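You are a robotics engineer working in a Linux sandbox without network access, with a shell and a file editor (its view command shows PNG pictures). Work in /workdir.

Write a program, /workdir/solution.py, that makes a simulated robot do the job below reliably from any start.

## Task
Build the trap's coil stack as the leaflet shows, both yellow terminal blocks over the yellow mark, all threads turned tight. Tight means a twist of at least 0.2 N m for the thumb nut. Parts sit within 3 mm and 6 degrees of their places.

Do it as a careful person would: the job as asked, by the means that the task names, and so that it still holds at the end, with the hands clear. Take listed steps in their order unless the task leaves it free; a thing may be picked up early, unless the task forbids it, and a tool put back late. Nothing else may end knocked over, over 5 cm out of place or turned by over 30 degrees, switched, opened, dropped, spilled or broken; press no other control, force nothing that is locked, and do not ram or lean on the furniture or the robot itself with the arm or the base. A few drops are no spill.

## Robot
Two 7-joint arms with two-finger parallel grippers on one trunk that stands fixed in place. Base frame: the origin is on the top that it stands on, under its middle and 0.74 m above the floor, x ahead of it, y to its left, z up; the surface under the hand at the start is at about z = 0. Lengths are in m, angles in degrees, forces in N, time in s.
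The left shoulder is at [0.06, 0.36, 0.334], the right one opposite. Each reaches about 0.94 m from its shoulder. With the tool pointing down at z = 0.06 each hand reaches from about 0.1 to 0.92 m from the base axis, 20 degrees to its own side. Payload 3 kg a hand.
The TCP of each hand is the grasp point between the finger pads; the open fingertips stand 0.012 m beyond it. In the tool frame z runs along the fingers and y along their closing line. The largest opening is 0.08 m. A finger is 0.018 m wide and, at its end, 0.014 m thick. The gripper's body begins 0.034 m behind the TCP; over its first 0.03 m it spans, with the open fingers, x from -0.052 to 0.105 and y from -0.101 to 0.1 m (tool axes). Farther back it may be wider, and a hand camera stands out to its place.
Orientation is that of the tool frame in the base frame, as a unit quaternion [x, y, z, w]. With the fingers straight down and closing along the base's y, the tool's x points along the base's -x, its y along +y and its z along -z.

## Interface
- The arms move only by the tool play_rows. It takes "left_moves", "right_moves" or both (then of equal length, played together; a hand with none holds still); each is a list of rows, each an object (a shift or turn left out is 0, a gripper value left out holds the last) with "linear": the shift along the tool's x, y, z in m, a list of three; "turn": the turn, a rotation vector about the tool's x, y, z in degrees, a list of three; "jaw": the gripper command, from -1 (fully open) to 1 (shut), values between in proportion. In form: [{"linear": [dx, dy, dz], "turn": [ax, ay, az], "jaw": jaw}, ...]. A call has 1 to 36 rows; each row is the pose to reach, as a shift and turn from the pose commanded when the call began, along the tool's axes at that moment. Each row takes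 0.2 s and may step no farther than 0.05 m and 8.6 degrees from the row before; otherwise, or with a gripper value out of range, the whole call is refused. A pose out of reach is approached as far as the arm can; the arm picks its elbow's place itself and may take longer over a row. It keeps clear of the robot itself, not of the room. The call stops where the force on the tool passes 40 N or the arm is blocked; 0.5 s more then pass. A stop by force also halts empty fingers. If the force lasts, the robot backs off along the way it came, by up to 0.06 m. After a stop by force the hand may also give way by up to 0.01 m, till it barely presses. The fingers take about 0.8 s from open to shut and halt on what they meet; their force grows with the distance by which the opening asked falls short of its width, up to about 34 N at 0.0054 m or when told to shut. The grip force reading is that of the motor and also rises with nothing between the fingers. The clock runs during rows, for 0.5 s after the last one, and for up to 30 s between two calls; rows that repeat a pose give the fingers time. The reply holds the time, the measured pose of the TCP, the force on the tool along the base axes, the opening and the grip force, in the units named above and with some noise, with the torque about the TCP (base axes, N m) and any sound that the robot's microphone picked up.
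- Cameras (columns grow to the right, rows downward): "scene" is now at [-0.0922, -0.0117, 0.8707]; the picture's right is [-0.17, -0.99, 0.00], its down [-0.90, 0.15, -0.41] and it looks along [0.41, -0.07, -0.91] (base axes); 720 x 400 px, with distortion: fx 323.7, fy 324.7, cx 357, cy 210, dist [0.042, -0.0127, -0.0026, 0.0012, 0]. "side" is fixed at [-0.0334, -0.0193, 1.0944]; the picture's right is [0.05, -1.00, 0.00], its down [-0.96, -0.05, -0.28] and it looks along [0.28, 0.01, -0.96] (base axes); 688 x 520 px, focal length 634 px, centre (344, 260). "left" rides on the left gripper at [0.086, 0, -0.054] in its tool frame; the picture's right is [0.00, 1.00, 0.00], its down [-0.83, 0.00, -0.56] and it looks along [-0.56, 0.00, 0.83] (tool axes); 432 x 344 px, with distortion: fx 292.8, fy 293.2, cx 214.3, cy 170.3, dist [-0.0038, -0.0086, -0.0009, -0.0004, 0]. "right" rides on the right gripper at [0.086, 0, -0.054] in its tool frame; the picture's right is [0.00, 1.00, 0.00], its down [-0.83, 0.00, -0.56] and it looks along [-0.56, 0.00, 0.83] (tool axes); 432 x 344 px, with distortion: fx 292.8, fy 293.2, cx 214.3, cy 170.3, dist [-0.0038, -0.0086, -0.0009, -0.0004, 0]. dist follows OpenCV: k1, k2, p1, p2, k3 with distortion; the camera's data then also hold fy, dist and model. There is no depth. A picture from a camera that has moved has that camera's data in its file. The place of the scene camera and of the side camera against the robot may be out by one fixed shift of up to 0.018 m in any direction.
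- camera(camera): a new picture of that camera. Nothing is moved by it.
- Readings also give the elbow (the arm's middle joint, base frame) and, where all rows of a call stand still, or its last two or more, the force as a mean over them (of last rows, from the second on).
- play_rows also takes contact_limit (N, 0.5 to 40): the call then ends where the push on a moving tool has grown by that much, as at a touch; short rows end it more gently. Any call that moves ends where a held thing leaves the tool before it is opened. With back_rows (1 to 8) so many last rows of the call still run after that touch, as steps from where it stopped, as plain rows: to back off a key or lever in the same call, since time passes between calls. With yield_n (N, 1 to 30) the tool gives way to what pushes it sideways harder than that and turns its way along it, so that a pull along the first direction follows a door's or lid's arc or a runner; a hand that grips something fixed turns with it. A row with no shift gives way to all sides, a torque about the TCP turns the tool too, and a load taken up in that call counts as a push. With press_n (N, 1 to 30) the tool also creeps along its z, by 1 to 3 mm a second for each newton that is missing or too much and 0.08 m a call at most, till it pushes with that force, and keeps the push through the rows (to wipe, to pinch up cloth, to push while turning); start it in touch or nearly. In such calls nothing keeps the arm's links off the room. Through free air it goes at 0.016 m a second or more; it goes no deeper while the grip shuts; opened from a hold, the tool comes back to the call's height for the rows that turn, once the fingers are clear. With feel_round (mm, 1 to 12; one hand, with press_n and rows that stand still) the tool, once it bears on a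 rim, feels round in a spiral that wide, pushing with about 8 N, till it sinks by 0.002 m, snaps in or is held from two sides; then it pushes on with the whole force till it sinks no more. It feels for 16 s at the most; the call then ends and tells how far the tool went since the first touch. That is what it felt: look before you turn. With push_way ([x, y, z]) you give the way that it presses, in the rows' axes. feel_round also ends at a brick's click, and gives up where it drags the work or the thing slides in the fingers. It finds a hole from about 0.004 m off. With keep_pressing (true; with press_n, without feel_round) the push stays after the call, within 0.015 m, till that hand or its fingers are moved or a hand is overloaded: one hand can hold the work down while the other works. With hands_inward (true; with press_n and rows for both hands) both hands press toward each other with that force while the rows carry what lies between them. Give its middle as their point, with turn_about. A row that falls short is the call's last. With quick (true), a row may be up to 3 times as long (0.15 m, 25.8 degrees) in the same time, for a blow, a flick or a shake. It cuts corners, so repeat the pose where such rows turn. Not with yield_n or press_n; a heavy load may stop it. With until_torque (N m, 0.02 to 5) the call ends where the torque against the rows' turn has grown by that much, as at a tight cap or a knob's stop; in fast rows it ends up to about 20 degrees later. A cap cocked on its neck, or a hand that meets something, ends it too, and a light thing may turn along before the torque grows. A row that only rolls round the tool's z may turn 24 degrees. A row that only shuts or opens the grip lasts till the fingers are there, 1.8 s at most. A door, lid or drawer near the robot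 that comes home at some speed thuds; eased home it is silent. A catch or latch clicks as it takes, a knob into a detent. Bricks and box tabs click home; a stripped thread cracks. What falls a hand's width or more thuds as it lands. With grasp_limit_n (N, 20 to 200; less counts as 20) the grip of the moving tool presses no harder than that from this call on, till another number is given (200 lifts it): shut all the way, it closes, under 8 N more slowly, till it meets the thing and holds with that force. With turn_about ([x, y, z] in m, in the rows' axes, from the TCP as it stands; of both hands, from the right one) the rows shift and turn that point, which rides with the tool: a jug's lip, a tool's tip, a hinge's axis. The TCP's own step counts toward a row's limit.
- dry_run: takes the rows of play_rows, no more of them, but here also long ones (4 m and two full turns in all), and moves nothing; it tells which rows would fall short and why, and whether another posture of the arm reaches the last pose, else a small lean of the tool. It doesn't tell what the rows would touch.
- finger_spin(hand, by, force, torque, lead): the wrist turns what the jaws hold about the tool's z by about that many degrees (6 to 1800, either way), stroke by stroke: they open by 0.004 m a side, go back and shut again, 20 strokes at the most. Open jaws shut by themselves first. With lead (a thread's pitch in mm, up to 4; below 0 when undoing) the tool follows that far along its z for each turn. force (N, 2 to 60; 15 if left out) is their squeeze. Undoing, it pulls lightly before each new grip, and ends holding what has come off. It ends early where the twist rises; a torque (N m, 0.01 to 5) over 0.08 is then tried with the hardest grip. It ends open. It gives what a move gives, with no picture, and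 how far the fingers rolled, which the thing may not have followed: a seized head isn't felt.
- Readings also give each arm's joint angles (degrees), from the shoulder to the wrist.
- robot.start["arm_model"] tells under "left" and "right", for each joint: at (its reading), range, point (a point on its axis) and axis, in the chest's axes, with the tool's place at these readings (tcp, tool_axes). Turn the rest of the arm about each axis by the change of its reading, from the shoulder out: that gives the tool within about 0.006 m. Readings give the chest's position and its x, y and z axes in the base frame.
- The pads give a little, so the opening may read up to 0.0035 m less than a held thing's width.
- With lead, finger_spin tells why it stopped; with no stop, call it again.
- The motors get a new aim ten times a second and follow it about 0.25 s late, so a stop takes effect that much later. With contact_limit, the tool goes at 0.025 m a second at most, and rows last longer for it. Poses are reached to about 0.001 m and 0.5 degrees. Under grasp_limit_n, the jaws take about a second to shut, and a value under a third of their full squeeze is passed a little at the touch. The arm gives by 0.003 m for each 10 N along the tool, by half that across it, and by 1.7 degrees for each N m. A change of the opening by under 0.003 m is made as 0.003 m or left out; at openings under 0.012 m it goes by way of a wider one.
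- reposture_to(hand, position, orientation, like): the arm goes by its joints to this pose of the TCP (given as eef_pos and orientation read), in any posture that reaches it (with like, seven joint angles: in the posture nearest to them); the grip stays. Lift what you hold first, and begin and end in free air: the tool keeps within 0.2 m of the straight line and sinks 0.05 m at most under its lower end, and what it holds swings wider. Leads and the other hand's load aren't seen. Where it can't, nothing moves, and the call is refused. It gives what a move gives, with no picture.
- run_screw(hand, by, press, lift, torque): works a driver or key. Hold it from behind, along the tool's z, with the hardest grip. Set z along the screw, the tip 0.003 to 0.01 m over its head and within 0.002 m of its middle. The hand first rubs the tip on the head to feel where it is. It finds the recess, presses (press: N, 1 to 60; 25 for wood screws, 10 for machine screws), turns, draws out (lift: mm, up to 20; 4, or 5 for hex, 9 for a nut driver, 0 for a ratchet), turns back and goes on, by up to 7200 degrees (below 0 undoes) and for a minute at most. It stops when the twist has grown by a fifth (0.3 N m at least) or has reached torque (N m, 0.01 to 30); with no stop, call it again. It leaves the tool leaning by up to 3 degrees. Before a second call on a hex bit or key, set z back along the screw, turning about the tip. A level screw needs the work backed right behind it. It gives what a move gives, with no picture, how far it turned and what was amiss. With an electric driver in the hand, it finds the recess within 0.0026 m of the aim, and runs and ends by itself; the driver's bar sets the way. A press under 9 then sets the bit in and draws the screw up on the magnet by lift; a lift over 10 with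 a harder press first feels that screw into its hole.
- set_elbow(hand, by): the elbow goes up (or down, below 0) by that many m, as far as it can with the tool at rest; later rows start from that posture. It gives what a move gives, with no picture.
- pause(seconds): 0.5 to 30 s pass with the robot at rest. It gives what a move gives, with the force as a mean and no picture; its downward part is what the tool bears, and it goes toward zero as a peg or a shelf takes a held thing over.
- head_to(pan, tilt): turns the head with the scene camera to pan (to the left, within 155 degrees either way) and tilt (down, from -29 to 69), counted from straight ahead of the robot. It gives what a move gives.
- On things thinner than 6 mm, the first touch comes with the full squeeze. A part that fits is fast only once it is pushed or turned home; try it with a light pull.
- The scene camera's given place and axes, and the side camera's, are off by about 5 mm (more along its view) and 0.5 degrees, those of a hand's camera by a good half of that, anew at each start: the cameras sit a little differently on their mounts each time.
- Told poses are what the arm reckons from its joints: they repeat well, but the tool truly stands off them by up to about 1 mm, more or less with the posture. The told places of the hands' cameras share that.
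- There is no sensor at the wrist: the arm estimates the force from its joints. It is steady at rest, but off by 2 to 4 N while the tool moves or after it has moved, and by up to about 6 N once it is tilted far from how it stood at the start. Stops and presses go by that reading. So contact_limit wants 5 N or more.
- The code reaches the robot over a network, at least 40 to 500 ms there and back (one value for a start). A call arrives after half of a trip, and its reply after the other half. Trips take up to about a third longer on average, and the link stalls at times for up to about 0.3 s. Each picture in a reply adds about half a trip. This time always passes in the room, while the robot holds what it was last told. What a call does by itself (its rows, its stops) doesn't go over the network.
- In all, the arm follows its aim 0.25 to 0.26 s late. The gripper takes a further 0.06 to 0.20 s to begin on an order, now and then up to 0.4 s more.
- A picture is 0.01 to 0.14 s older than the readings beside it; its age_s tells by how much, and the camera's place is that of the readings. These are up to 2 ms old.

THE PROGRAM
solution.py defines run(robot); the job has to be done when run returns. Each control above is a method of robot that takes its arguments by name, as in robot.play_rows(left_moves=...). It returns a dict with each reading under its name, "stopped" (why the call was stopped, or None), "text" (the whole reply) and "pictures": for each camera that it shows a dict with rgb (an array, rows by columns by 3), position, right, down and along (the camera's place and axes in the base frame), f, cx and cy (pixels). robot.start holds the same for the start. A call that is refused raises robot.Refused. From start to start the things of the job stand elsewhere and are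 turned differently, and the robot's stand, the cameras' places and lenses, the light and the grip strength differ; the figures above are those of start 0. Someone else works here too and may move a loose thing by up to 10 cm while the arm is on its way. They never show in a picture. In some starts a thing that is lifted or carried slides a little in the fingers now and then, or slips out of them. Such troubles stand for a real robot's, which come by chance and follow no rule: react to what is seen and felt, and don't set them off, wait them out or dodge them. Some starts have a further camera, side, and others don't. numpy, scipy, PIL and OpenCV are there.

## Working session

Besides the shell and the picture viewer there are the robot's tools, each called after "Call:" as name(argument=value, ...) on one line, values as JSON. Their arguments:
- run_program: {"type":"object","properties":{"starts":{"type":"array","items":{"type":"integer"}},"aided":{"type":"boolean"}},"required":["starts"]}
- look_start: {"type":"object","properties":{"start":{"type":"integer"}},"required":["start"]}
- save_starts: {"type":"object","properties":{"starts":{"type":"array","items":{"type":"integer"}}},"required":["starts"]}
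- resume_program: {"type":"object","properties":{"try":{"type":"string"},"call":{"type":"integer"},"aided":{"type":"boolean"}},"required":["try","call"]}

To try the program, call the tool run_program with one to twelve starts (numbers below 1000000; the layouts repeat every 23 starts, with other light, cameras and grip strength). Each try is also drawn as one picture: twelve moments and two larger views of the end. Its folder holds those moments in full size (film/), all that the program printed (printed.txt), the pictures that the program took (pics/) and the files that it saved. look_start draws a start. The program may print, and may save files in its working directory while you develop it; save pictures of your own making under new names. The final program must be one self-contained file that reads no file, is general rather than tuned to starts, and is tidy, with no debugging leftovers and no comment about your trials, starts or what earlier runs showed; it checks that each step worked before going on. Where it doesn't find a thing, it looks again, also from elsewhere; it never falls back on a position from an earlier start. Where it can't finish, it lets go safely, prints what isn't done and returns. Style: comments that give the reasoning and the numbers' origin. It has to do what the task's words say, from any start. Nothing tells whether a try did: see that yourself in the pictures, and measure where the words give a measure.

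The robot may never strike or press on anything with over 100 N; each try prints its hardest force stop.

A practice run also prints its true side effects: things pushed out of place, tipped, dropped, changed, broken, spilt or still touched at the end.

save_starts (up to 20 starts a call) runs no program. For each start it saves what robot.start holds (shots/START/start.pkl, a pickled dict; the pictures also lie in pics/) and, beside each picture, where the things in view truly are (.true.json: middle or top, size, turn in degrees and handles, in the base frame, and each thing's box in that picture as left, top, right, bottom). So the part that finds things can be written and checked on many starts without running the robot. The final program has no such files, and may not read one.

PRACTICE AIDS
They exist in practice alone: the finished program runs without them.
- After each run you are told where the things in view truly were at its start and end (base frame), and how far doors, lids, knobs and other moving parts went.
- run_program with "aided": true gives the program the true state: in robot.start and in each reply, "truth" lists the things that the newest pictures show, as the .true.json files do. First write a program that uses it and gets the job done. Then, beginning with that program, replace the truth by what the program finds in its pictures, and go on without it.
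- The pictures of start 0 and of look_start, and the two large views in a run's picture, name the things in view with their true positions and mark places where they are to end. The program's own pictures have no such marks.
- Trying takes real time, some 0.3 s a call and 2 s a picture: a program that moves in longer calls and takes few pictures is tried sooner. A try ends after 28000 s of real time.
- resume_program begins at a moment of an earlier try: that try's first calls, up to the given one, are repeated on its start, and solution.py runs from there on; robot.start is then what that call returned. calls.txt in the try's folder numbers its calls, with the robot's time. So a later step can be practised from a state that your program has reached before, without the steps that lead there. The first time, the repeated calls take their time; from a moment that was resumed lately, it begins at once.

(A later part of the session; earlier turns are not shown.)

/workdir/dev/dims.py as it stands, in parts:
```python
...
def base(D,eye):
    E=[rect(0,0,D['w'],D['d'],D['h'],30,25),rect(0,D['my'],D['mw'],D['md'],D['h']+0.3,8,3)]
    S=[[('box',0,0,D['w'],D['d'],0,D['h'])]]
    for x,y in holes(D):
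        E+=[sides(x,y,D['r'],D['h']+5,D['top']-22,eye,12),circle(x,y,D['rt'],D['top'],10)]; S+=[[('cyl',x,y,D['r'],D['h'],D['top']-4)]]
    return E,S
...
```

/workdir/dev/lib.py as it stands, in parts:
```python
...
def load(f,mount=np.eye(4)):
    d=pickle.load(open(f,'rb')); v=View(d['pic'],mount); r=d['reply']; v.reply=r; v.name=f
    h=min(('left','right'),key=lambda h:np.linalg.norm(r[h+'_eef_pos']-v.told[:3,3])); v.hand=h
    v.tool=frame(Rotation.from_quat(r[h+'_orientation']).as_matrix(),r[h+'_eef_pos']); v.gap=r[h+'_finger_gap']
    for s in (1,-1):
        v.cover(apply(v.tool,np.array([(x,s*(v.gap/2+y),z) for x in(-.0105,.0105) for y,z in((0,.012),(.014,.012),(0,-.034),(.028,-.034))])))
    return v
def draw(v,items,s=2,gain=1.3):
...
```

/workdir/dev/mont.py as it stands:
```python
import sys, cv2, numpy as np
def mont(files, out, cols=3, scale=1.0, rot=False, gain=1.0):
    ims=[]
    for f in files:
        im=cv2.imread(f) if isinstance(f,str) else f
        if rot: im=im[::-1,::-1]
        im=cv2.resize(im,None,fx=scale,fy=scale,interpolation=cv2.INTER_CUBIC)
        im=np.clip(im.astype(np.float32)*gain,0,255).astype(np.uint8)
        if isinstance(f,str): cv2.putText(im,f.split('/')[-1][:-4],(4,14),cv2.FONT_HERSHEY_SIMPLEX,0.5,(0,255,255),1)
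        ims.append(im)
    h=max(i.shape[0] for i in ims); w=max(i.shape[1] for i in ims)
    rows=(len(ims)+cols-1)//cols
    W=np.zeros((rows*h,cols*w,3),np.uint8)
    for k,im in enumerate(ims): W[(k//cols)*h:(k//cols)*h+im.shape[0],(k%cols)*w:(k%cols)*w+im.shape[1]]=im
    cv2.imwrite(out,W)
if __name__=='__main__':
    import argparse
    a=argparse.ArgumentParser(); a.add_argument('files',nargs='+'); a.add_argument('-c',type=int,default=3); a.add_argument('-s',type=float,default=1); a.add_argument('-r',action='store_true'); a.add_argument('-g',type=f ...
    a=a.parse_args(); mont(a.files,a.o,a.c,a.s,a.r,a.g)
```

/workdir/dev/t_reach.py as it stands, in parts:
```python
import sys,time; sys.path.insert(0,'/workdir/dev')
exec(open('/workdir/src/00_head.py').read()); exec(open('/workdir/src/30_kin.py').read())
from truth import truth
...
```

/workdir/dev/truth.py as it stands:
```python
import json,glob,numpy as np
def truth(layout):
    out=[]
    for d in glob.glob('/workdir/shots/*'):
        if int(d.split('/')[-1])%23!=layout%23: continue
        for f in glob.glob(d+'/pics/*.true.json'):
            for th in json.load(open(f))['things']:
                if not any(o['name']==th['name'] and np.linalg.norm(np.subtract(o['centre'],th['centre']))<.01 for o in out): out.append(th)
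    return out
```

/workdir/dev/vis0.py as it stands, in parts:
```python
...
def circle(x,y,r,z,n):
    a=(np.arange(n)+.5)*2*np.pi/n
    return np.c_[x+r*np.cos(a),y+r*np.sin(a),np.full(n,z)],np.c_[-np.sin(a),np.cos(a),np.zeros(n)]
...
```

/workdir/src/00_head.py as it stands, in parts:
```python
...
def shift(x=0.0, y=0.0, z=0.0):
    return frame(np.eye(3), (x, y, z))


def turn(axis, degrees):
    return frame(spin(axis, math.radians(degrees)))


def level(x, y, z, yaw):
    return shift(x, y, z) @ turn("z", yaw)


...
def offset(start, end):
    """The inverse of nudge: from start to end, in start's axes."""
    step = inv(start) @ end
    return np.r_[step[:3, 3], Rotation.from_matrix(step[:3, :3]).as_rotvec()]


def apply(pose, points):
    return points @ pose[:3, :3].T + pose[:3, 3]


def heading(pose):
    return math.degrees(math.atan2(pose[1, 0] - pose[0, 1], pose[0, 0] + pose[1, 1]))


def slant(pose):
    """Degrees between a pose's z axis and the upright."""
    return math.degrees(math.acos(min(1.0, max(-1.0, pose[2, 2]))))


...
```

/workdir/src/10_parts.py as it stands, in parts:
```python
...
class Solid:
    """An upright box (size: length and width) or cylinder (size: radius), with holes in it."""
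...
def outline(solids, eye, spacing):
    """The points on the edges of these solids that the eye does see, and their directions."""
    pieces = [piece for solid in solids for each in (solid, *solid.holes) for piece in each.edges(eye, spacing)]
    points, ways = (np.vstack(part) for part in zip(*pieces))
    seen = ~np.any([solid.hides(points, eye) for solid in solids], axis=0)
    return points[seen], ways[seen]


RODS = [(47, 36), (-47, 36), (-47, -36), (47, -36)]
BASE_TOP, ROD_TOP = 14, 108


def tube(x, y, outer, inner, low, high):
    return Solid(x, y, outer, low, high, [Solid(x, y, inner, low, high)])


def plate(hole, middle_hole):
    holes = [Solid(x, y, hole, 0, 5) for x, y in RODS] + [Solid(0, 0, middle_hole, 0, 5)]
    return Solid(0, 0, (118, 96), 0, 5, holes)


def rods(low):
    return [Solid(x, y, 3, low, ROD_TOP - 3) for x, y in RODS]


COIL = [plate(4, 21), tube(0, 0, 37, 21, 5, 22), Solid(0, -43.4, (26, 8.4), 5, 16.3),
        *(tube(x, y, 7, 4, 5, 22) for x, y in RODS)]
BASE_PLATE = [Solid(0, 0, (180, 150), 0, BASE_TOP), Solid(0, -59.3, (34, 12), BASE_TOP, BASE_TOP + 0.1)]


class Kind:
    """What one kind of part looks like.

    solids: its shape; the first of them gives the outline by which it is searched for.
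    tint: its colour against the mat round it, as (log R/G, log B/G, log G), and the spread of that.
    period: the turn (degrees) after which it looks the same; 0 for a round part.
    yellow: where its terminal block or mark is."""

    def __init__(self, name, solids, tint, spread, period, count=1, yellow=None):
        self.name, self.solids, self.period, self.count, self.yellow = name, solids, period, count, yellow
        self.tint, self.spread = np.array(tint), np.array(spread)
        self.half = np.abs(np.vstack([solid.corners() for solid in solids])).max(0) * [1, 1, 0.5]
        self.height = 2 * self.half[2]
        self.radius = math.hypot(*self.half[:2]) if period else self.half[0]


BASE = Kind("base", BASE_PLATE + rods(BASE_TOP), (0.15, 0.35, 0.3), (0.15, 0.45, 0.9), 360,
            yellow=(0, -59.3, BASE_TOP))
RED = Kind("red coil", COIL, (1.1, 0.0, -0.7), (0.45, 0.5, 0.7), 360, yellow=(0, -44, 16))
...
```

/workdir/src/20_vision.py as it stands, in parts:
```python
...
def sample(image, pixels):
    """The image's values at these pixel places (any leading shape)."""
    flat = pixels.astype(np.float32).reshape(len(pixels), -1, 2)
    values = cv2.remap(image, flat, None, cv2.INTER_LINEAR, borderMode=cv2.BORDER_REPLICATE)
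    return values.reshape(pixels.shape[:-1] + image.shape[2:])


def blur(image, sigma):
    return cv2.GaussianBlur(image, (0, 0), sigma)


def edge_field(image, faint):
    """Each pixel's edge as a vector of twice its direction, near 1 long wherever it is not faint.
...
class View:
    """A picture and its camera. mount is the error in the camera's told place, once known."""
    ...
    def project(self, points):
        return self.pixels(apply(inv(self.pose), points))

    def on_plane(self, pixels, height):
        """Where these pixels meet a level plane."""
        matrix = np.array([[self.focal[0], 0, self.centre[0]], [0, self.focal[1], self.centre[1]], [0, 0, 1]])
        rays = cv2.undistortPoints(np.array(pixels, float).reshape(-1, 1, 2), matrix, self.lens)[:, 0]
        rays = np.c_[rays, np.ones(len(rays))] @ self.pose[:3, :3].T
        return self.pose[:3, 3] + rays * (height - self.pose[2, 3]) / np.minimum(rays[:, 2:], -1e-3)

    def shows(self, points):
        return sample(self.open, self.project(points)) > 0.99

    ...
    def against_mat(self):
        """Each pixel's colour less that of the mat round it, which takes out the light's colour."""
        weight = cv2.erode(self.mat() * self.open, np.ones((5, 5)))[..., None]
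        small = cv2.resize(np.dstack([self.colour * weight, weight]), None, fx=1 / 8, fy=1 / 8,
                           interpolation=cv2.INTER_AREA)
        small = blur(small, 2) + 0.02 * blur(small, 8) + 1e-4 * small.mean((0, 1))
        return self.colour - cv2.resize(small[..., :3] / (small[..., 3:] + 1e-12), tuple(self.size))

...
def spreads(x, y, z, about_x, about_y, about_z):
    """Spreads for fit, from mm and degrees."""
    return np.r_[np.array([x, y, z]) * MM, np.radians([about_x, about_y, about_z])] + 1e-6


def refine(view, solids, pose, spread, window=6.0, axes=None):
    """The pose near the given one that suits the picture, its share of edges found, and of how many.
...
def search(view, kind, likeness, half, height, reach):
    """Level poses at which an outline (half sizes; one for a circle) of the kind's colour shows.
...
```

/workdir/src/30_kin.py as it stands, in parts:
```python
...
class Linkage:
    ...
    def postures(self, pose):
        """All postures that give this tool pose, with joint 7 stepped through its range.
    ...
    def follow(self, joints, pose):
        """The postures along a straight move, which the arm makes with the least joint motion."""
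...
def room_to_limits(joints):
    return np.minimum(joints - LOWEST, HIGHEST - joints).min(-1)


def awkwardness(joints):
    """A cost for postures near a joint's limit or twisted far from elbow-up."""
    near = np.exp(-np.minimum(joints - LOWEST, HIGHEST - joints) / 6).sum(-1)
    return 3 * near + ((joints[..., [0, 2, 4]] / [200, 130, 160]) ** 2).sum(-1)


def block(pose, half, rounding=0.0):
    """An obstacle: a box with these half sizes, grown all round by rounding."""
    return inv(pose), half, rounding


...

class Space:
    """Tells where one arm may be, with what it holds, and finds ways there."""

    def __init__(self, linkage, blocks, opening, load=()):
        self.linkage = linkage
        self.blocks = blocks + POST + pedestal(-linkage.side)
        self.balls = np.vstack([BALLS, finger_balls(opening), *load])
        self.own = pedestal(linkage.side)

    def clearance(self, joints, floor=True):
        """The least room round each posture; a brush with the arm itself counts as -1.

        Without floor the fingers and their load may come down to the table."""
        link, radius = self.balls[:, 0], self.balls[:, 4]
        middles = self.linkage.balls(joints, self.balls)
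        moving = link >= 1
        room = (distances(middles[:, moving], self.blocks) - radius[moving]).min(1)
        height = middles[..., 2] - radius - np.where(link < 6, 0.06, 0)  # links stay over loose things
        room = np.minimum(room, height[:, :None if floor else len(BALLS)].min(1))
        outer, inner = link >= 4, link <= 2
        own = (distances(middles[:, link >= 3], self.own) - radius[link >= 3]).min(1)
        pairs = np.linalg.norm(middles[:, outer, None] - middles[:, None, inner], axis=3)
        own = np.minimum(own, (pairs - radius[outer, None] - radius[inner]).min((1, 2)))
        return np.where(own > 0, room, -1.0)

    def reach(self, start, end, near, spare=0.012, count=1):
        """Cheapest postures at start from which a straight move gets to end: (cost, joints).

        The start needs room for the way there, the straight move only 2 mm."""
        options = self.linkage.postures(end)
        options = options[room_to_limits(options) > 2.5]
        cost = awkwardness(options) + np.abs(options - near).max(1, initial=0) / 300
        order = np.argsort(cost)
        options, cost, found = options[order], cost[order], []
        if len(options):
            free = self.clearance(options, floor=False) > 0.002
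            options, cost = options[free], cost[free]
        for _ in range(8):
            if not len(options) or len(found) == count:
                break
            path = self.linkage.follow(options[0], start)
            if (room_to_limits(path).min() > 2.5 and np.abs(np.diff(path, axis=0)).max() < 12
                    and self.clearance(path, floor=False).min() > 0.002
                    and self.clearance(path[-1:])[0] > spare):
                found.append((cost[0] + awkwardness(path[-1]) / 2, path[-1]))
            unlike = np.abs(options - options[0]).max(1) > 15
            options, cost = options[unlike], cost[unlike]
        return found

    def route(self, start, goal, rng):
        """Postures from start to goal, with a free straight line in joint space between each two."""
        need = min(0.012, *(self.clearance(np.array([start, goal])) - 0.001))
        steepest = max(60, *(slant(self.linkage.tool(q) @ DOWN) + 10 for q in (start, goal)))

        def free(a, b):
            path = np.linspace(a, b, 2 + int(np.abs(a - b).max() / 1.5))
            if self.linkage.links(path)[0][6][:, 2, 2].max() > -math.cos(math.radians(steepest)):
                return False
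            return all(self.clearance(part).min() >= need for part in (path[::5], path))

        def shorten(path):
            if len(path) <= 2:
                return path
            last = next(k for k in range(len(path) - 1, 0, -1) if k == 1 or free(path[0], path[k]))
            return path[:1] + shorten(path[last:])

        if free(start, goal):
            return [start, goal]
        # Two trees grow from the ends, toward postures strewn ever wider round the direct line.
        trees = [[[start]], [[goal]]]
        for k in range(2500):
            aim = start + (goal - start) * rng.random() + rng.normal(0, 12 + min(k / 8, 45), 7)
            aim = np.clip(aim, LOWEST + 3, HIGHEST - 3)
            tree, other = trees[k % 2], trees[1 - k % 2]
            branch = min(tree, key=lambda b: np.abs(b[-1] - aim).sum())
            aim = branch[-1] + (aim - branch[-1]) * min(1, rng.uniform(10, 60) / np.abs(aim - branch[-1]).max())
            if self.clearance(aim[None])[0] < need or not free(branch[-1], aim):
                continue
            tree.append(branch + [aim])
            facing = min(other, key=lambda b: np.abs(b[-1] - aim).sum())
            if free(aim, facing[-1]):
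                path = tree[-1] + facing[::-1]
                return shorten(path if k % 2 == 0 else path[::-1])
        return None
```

View /workdir/pics/m.png

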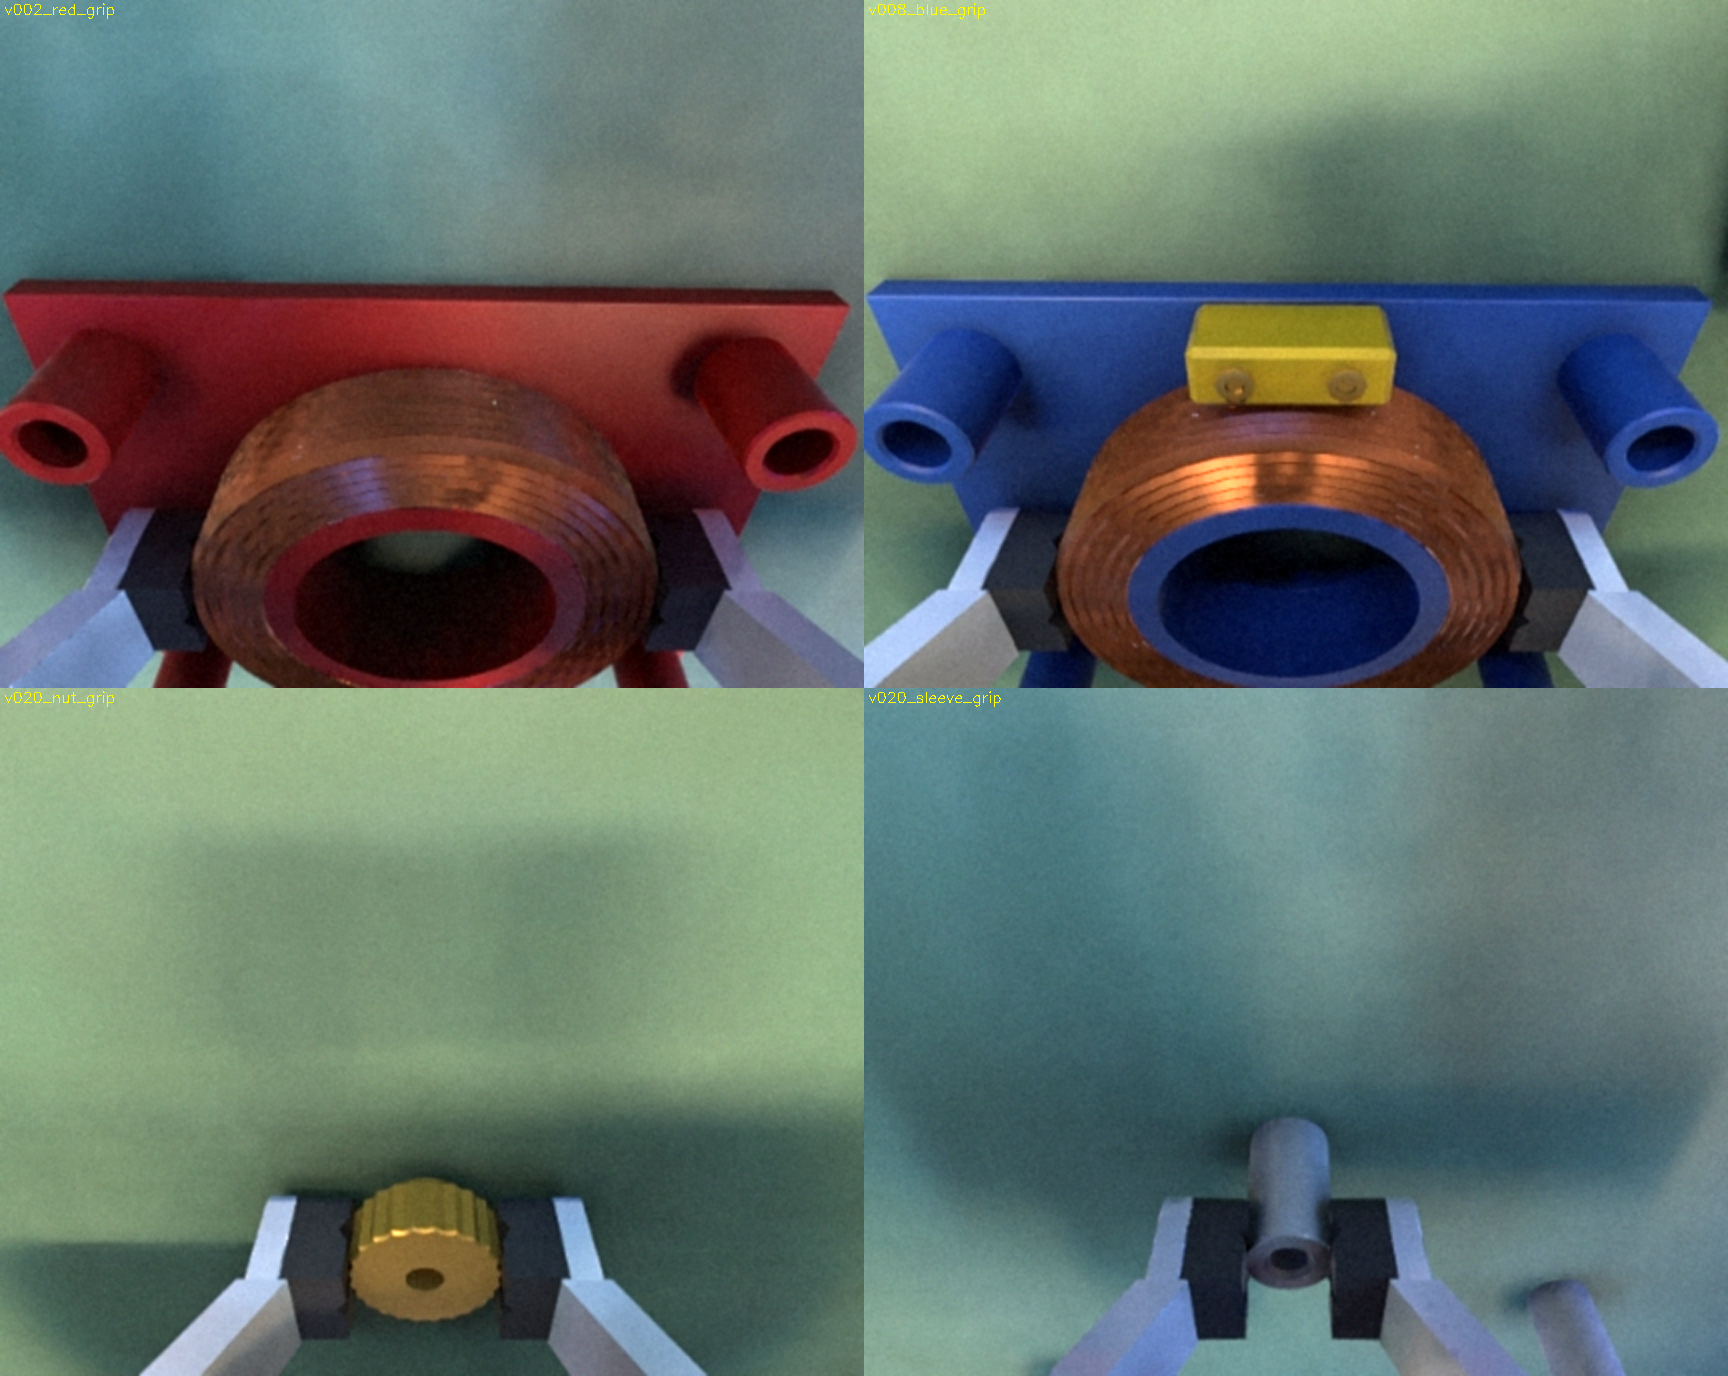

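```bash
cd /workdir/src; python3 - <<'EOF'
import re
s=open('10_parts.py').read()
a=s.index('RODS = [')
s=s[:a]+'''RODS = [(47, 36), (-47, 36), (-47, -36), (47, -36)]
BASE_TOP, ROD_TOP = 14, 108


def tube(x, y, outer, inner, low, high):
    return Solid(x, y, outer, low, high, [Solid(x, y, inner, low, high)])


def plate(hole, middle_hole):
    holes = [Solid(x, y, hole, 0, 5) for x, y in RODS] + [Solid(0, 0, middle_hole, 0, 5)]
    return Solid(0, 0, (118, 96), 0, 5, holes)


def rods(low):
    """The rods from this height up to where their tips begin to taper."""
    return [Solid(x, y, 2.9, low, ROD_TOP - 3.5) for x, y in RODS]


class Kind:
    """One kind of part.

    solids: its shape; the first of them gives the outline by which it is searched for.
    tint: its colour against the mat round it, as (log R/G, log B/G, log G), and the spread of that.
    period: the turn (degrees) after which it looks the same; 0 for a round part.
    grip: the hand's turns against the part, the width that the jaws read on it (mm), and the
        height on the part (mm) down to which the fingertips go.
    yellow: where its terminal block or mark is."""

    def __init__(self, name, solids, tint, spread, period, grip=((), 0, 0), count=1, yellow=None):
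        self.name, self.solids, self.period, self.count, self.yellow = name, solids, period, count, yellow
        self.tint, self.spread = np.array(tint), np.array(spread)
        self.hand_turns, self.width, self.tips = grip[0], grip[1] * MM, grip[2] * MM
        self.opening = min(self.width + 15 * MM, 0.08)
        self.half = np.abs(np.vstack([solid.corners() for solid in solids])).max(0) * [1, 1, 0.5]
        self.radius = math.hypot(*self.half[:2]) if period else self.half[0]
        first = solids[0]
        # The ways in which it may rest: the pose, the outline's half sizes and the outline's height.
        self.rests = [(np.eye(4), first.half[:1 if first.round else 2], first.middle[2] + first.half[2])]


ANY_TURN = range(0, 360, 15)
# The base plate's rim is bevelled, so its outline lies 2 mm under its top.
BASE_PLATE = [Solid(0, 0, (180, 150), 0, BASE_TOP - 2), Solid(0, -59, (34, 12), BASE_TOP, BASE_TOP + 0.1)]
BASE = Kind("base", BASE_PLATE + rods(BASE_TOP), (0.15, 0.35, 0.3), (0.15, 0.45, 0.9), 360,
            yellow=(0, -59, BASE_TOP))
# A coil is taken across its winding, between the bosses and clear of the terminal block.
COIL = [plate(4.1, 21), tube(0, 0, 37.5, 21, 5, 20), tube(0, 0, 36.2, 21, 20, 22), tube(0, 0, 25.5, 21, 22, 22.1),
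        Solid(0, -43.3, (26, 8.4), 5, 16.5), *(tube(x, y, 6.9, 4.1, 5, 22) for x, y in RODS)]
COIL_GRIP = ((90, 270, 78, 102, 258, 282), 74, 6.5)
RED = Kind("red coil", COIL, (1.1, 0.0, -0.7), (0.45, 0.5, 0.7), 360, COIL_GRIP, yellow=(0, -44, 16))
BLUE = Kind("blue coil", COIL, (-0.25, 0.75, -0.5), (0.25, 0.3, 0.6), 360, COIL_GRIP, yellow=(0, -44, 16))
CRADLE = Kind("cell cradle", [plate(3.5, 7.8), Solid(0, 0, (79.4, 31.5), 5, 16, [Solid(0, 0, (72, 24.5), 5, 16)])],
              (0.37, -0.1, 0.1), (0.12, 0.17, 0.5), 180, ((0, 180), 31, 6.5))
CLAMP = Kind("clamp plate", [plate(3.7, 16), tube(0, 0, 20.3, 16, 5, 19.5)],
             (0.18, 0.3, -0.9), (0.15, 0.35, 0.55), 180, (ANY_TURN, 40, 6.5))
# The cell is held above the 11 mm that go into the pocket.
CELL = Kind("glass cell", [Solid(0, 0, (70, 22), 0, 22)], (0.13, 0.3, 0.2), (0.1, 0.25, 0.5), 180,
            ((0, 180), 21.5, 12.5))
# A sleeve is held by its top, since the rod comes through it toward the palm.
SLEEVE = Kind("spacer sleeve", [tube(0, 0, 8, 3.3, 0, 27.4)], (0.22, 0.13, 0.45), (0.1, 0.15, 0.45), 0,
              (ANY_TURN, 15, 18.5), count=4)
SLEEVE.rests.append((shift(-0.014, 0, 0.008) @ turn("y", 90), np.array([0.014, 0.008]), 0.008))
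NUT = Kind("thumb nut", [tube(0, 0, 12.5, 3.1, 5, 15), tube(0, 0, 7.7, 3.1, 0, 5)],
           (0.45, -0.65, 0.0), (0.18, 0.35, 0.5), 0, (ANY_TURN, 25, 4), count=4)
KINDS = [RED, BLUE, CRADLE, CLAMP, CELL, NUT, SLEEVE]  # the large ones first

# The leaflet's steps 2 to 8: each part and its place on the base.
STEPS = ([(RED, shift(z=0.014)), (CRADLE, shift(z=0.036)), (CELL, shift(z=0.041))]
         + [(SLEEVE, shift(x * MM, y * MM, 0.041)) for x, y in RODS]
         + [(BLUE, shift(z=0.069)), (CLAMP, shift(z=0.091))]
         + [(NUT, shift(x * MM, y * MM, 0.096)) for x, y in RODS[::2] + RODS[1::2]])  # crosswise

# The leaflet itself: a board that leans back by 35 degrees from its lower edge.
LEAFLET = [Solid(0, 161, (420, 322), -1, 0)]
LEAFLET_LEAN = turn("x", 55)


class Thing:
    """A part and where it is."""

    def __init__(self, kind, pose):
        self.kind, self.pose = kind, pose

    def middle(self):
        return self.pose @ shift(z=self.kind.half[2])

    def lying(self):
        return slant(self.pose) > 45

    def footing(self):
        """The level pose on the table under it."""
        along = self.pose[:, 2 if self.lying() else 0]
        return level(*self.middle()[:2, 3], 0, math.degrees(math.atan2(along[1], along[0])))

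'''
open('10_parts.py','w').write(s)

s=open('30_kin.py').read()
a=s.index('def block(pose'); b=s.index('class Space')
s=s[:a]+'''def block(pose, half, radius=0.0):
    """An obstacle: a box with these half sizes, grown by radius in its own x and y."""
    return inv(pose), half, radius


def solid_block(pose, half, is_round):
    return block(pose, (0, 0, half[2]), half[0]) if is_round else block(pose, half)


def distances(points, blocks):
    """From each point to the nearest block."""
    poses, halves, radii = (np.array(part, np.float32) for part in zip(*blocks))
    local = points.reshape(-1, 3).astype(np.float32) @ poses[:, :3, :3].reshape(-1, 3).T
    beyond = np.maximum(np.abs(local + poses[:, :3, 3].ravel()) - halves.ravel(), 0) ** 2
    across = np.maximum(np.sqrt(beyond[:, 0::3] + beyond[:, 1::3]) - radii, 0)
    return np.sqrt((across ** 2 + beyond[:, 2::3]).min(1)).reshape(points.shape[:-1])


def pedestal(side):
    """An arm's fixed column and the foot that trails behind it, as the cameras show them."""
    return [block(shift(0.06, 0.36 * side, 0.15), (0, 0, 0.15), 0.064),
            block(shift(0.0, 0.36 * side, 0.04), (0.06, 0.005, 0.045), 0.07),
            block(shift(-0.03, 0.36 * side, 0.01), (0.045, 0.075, 0.012), 0.02)]


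# The head's post: a round foot, a plate on it, the bar, and the head.
POST = [block(shift(0, 0, 0.045), (0, 0, 0.045), 0.05),
        block(shift(-0.016, 0, 0.1), (0.09, 0.025, 0.012)),
        block(shift(0, 0, 0.5), (0, 0, 0.4), 0.022),
        block(shift(-0.04, 0, 0.88), (0, 0, 0.08), 0.11)]


'''+s[b:]
s=s.replace("""The least room round each posture; a brush with the arm itself counts as -1.

        Without""","""The least room round each posture; a brush with the arm itself counts as none.

        Without""").replace("return np.where(own > 0, room, -1.0)","return np.where(own > 0, room, np.minimum(room, 0.001 + own / 5))")
s=s.replace('''    def __init__(self, linkage, blocks, opening, load=()):
        self.linkage = linkage
''','''    def __init__(self, linkage, blocks, opening, load=(), barred=()):
        self.linkage, self.barred = linkage, barred
''')
a=s.index('    def reach('); b=s.index('    def route(')
s=s[:a]+'''    def allows(self, path):
        """Whether a straight move through these postures stays in range and 2 mm off everything."""
        return (room_to_limits(path).min() > 1.5 and np.abs(np.diff(path, axis=0)).max() < 12
                and self.clearance(path, floor=False).min() > 0.002)

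    def reach(self, start, end, near):
        """The cheapest posture at start from which a straight move gets to end: (cost, joints)."""
        options = self.linkage.postures(end)
        options = options[room_to_limits(options) > 3]
        for _ in range(6):
            if not len(options):
                break
            options = options[self.clearance(options, floor=False) > 0.003]
            if not len(options):
                break
            cost = awkwardness(options) + np.abs(options - near).max(1) / 300
            best = options[cost.argmin()]
            path = self.linkage.follow(best, start)
            if (self.allows(path) and room_to_limits(path).min() > 3 and self.clearance(path[-1:])[0] > 0.01
                    and all(np.abs(path[-1] - other).max() > 10 for other in self.barred)):
                return cost.min() + awkwardness(path[-1]) / 2, path[-1]
            options = options[np.abs(options - best).max(1) > 15]
        return None

'''+s[b:]
s=s.replace("def route(self, start, goal, rng):","def route(self, start, goal, rng, direct=True):").replace("        if free(start, goal):\n","        if direct and free(start, goal):\n")
s=s.replace("                return shorten(path if k % 2 == 0 else path[::-1])","                path = path if k % 2 == 0 else path[::-1]\n                return shorten(path) if direct else path")
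open('30_kin.py','w').write(s)

s=open('20_vision.py').read()
s+='''
def sightings(view, kind, tints, reach):
    """The parts of a kind that the picture shows on the table, the likeliest first."""
    likeness = np.exp(-(((tints - kind.tint) / kind.spread) ** 2).sum(2) / 4).astype(np.float32)
    found = []
    for rest, half, height in kind.rests:
        for footing in search(view, kind, likeness, half, height, reach):
            if kind.yellow:  # the outline leaves two turns; the yellow patch tells them apart
                turns = [footing, footing @ turn("z", 180)]
                patch = (np.array(kind.yellow) + np.outer(range(-8, 9, 2), (1, 0, 0))) * MM
                spots = np.array([apply(each, patch) for each in turns])
                yellowness = np.median(-sample(tints, view.project(spots))[..., 1], 1)
                yellowness[view.shows(spots).mean(1) < 0.7] = 0.25  # out of sight: between yes and no
                if abs(yellowness[0] - yellowness[1]) < 0.15:
                    continue
                footing = turns[yellowness.argmax()]
            scale = view.focal[0] / np.linalg.norm(view.pose[:3, 3] - footing[:3, 3])
            spread = spreads(4, 4, 0, 0, 0, 5 * (len(half) - 1))
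            pose, share, count = refine(view, kind.solids, footing @ rest, spread, 0.003 * scale, footing)
            corners = apply(pose, np.vstack([solid.corners() for solid in kind.solids[:1]]))
            if share > 0.55 and view.shows(corners).mean() > 0.7:
                found.append((share, Thing(kind, pose)))
    return [thing for _, thing in sorted(found, key=lambda each: -each[0])]


def find_leaflet(view):
    """The level pose of the leaflet's lower edge, or None.

    Every place and turn before the robot is tried: the board's outline has to lie on edges,
    with mat in front of it and none on it."""
    field, mat = blur(edge_field(view.logs, 0.04), 2.5), blur(view.mat(), 2)
    points, ways = outline(LEAFLET, np.array([0, 0.16, 1]), 0.035)
    points, ahead = apply(LEAFLET_LEAN, points), apply(LEAFLET_LEAN, points + ways * 0.01)
    across = np.linspace(-0.2, 0.2, 9)
    before = np.c_[across, np.full(9, -0.02), np.zeros(9)]
    board = apply(LEAFLET_LEAN, np.array([(x, y, 0) for x in across for y in (0.02, 0.1)]))
    places = np.array(list(itertools.product(np.arange(0.2, 0.75, 0.01), np.arange(-0.45, 0.45, 0.012), [0])))
    best = (-1, None)
    for yaw in range(-155, -24, 2):
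        def seen(where, some):
            return view.project(where[:, None] + apply(turn("z", yaw), some))

        likely = places[sample(mat, seen(places, before)).mean(1) - sample(mat, seen(places, board)).mean(1) > 0.6]
        if len(likely):
            at = seen(likely, points)
            dx, dy = np.moveaxis(seen(likely, ahead) - at, 2, 0)
            facing = 2 * np.arctan2(dx, -dy)
            score = (sample(field, at) * np.dstack([np.cos(facing), np.sin(facing)])).sum(2).mean(1)
            best = max(best, (score.max(), level(*likely[score.argmax()], yaw)), key=lambda each: each[0])
    if best[1] is None:
        return None
    pose, share, _ = refine(view, LEAFLET, best[1] @ LEAFLET_LEAN, spreads(15, 15, 5, 1.5, 0.5, 3), 6, best[1])
    edge = pose @ inv(LEAFLET_LEAN)
    return level(*edge[:2, 3], 0, heading(edge)) if share > 0.45 else None


def specks(view):
    """Places on the table where something small breaks the mat."""
    tints = view.against_mat()
    other = (view.mat() < 1) | (np.linalg.norm(tints * [2.5, 1.2, 0.6], axis=2) > 0.33)
    _, _, boxes, middles = cv2.connectedComponentsWithStats(other.astype(np.uint8))
    middles = middles[(boxes[:, 4] >= 6) & (boxes[:, 4] < 4000)]
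    return view.on_plane(middles, 0.01) if len(middles) else np.zeros((0, 3))

'''
open('20_vision.py','w').write(s)
EOF
cat > /workdir/dev/t_scene.py <<'EOF'
exec(open('/workdir/dev/lib.py').read())
ims=[];B={}
for s in sorted(int(d.split('/')[-1]) for d in glob.glob('/workdir/shots/*')):
    st=pickle.load(open(f'/workdir/shots/{s}/start.pkl','rb')); v=View(st['pictures']['scene']); t0=time.time()
    lf=[t for t in truth(s) if t['name']=='leaflet'][0]; F=level(*lf['centre'][:2],0,lf['yaw'])@shift(y=-.0965)
    L=find_leaflet(v); t1=time.time(); b=sightings(v,BASE,v.against_mat(),1.0); t2=time.time(); sp=specks(v)
    miss=[t['name'] for t in truth(s) if t['name'] not in('leaflet','ruler') and np.hypot(*(sp[:,:2]-t['centre'][:2]).T).min()>.05]
    print(s,None if L is None else (offset(F,L)[[0,1,5]]*[1e3,1e3,57.3]).round(),[(x.pose[:2,3].round(3),round(heading(x.pose))) for x in b],len(sp),miss,round(t1-t0,1),round(t2-t1,1))
    if b: B[s%23]=b[0].pose
    if s in (0,5,12,16,19,21):
        im=draw(v,([(LEAFLET,L@LEAFLET_LEAN)] if L is not None else [])+[(BASE.solids,x.pose) for x in b],1.2)
        for u in v.project(sp): cv2.circle(im,tuple((u*1.2).astype(int)),8,(255,0,255),1)
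        ims.append(im)
mont(ims,'/workdir/pics/m.png',2); pickle.dump(B,open('/workdir/dev/bases.pkl','wb'))
EOF
cd /workdir; python3 dev/t_scene.py
```

```text
0 [  0. -21.   0.] [(array([ 0.337, -0.05 ]), -90)] 16 ['red coil', 'blue coil', 'tape measure'] 0.7 1.6
1 [  4. -23.  -0.] [(array([0.332, 0.047]), -90)] 16 ['cell cradle', 'tape measure'] 0.6 1.5
2 [ 3. -2. -0.] [(array([0.351, 0.144]), -90)] 16 ['red coil', 'spacer sleeve', 'thumb nut'] 0.6 1.6
3 [ 4. -8. -0.] [(array([ 0.297, -0.106]), -90)] 16 ['red coil', 'cell cradle', 'glass cell', 'spacer sleeve', 'spacer sleeve', 'spacer sleeve', 'thumb nut', 'thumb nut', 'thumb nut'] 0.5 1.9
4 [-9.  2. -2.] [(array([ 0.35 , -0.046]), -90)] 15 ['red coil', 'tape measure'] 0.5 1.6
5 [-10.   1.  -1.] [(array([ 0.355, -0.043]), -90)] 12 ['red coil', 'thumb nut'] 0.6 1.4
6 [  5. -23.   1.] [(array([0.349, 0.048]), -90)] 13 ['spacer sleeve', 'spacer sleeve'] 0.5 1.6
7 [ 7. 10. -0.] [(array([ 0.362, -0.157]), -90)] 11 ['red coil', 'glass cell', 'clamp plate', 'thumb nut'] 0.5 1.7
8 [ 1. -4.  0.] [(array([ 0.346, -0.149]), -90)] 12 ['cell cradle', 'clamp plate', 'thumb nut'] 0.6 1.7
9 [ -0. -13.   0.] [(array([0.342, 0.15 ]), -90)] 11 ['red coil', 'cell cradle', 'glass cell', 'spacer sleeve', 'spacer sleeve', 'thumb nut'] 0.5 2.9
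10 [ -3. -25.  -4.] [(array([0.336, 0.144]), -89)] 11 ['red coil', 'clamp plate', 'spacer sleeve'] 0.6 1.6
11 [ -9. -21.  -0.] [(array([ 0.356, -0.042]), -90)] 8 ['red coil', 'glass cell', 'clamp plate', 'spacer sleeve', 'spacer sleeve', 'spacer sleeve', 'spacer sleeve', 'thumb nut', 'thumb nut', 'thumb nut'] 0.6 2.9
12 [ 6. -4. -1.] [(array([0.351, 0.133]), -135)] 20 ['clamp plate'] 0.5 2.0
13 [ -9. -24.   0.] [(array([ 0.353, -0.042]), -90)] 14 ['red coil', 'clamp plate', 'spacer sleeve', 'spacer sleeve', 'tape measure'] 0.6 2.0
14 [-9. -8. -0.] [(array([0.346, 0.056]), -90)] 15 [] 0.6 1.6
15 [ -7. -11.  -1.] [(array([0.344, 0.152]), -90)] 14 ['red coil', 'blue coil'] 0.6 1.6
16 None [(array([ 0.345, -0.157]), -90)] 32 ['red coil', 'blue coil', 'cell cradle', 'glass cell', 'clamp plate', 'spacer sleeve', 'spacer sleeve', 'thumb nut', 'thumb nut', 'thumb nut', 'thumb nut'] 0.6 1.7
17 [-6. -8. -0.] [(array([0.346, 0.055]), -90)] 14 ['red coil', 'spacer sleeve'] 0.6 1.4
18 [-10.   2.  -0.] [(array([ 0.358, -0.139]), -90)] 17 ['clamp plate', 'tape measure'] 0.6 1.9
19 [ -2. -13.  -1.] [(array([0.291, 0.001]), -90)] 14 ['clamp plate', 'spacer sleeve', 'spacer sleeve', 'thumb nut'] 0.6 1.9
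20 [ 1. 14.  1.] [(array([ 0.358, -0.051]), -90)] 24 ['red coil', 'thumb nut', 'tape measure'] 0.5 1.9
21 [-12.  -1.  -0.] [(array([0.352, 0.162]), -90)] 17 ['red coil'] 0.6 1.7
22 [ 3. -7.  0.] [(array([0.348, 0.146]), -90)] 14 ['red coil', 'cell cradle', 'clamp plate'] 0.6 1.6
23 [-8. -8. -0.] [(array([ 0.346, -0.043]), -90)] 12 ['red coil', 'blue coil', 'spacer sleeve', 'tape measure'] 0.6 1.5
24 [ -6. -16.  -1.] [(array([0.358, 0.055]), -90)] 14 ['cell cradle', 'thumb nut', 'tape measure'] 0.5 1.4
35 [9. 3. 1.] [(array([0.346, 0.128]), -135)] 15 ['clamp plate'] 0.5 1.9
47 [ -6. -24.   0.] [(array([0.335, 0.055]), -90)] 17 ['cell cradle', 'tape measure'] 0.5 1.3
58 [9. 0. 1.] [(array([0.341, 0.135]), -135)] 17 ['glass cell', 'clamp plate'] 0.5 1.5
1000 [-0.  6.  2.] [(array([ 0.35 , -0.046]), -90)] 14 ['red coil', 'clamp plate', 'spacer sleeve', 'thumb nut', 'thumb nut'] 0.5 1.5
1001 [-2.  9.  3.] [(array([0.355, 0.142]), -134)] 12 ['clamp plate', 'spacer sleeve'] 0.5 1.5
1002 [10. -9. -1.] [(array([ 0.34 , -0.057]), -90)] 12 ['red coil', 'clamp plate', 'spacer sleeve', 'spacer sleeve', 'tape measure'] 0.5 1.5
```

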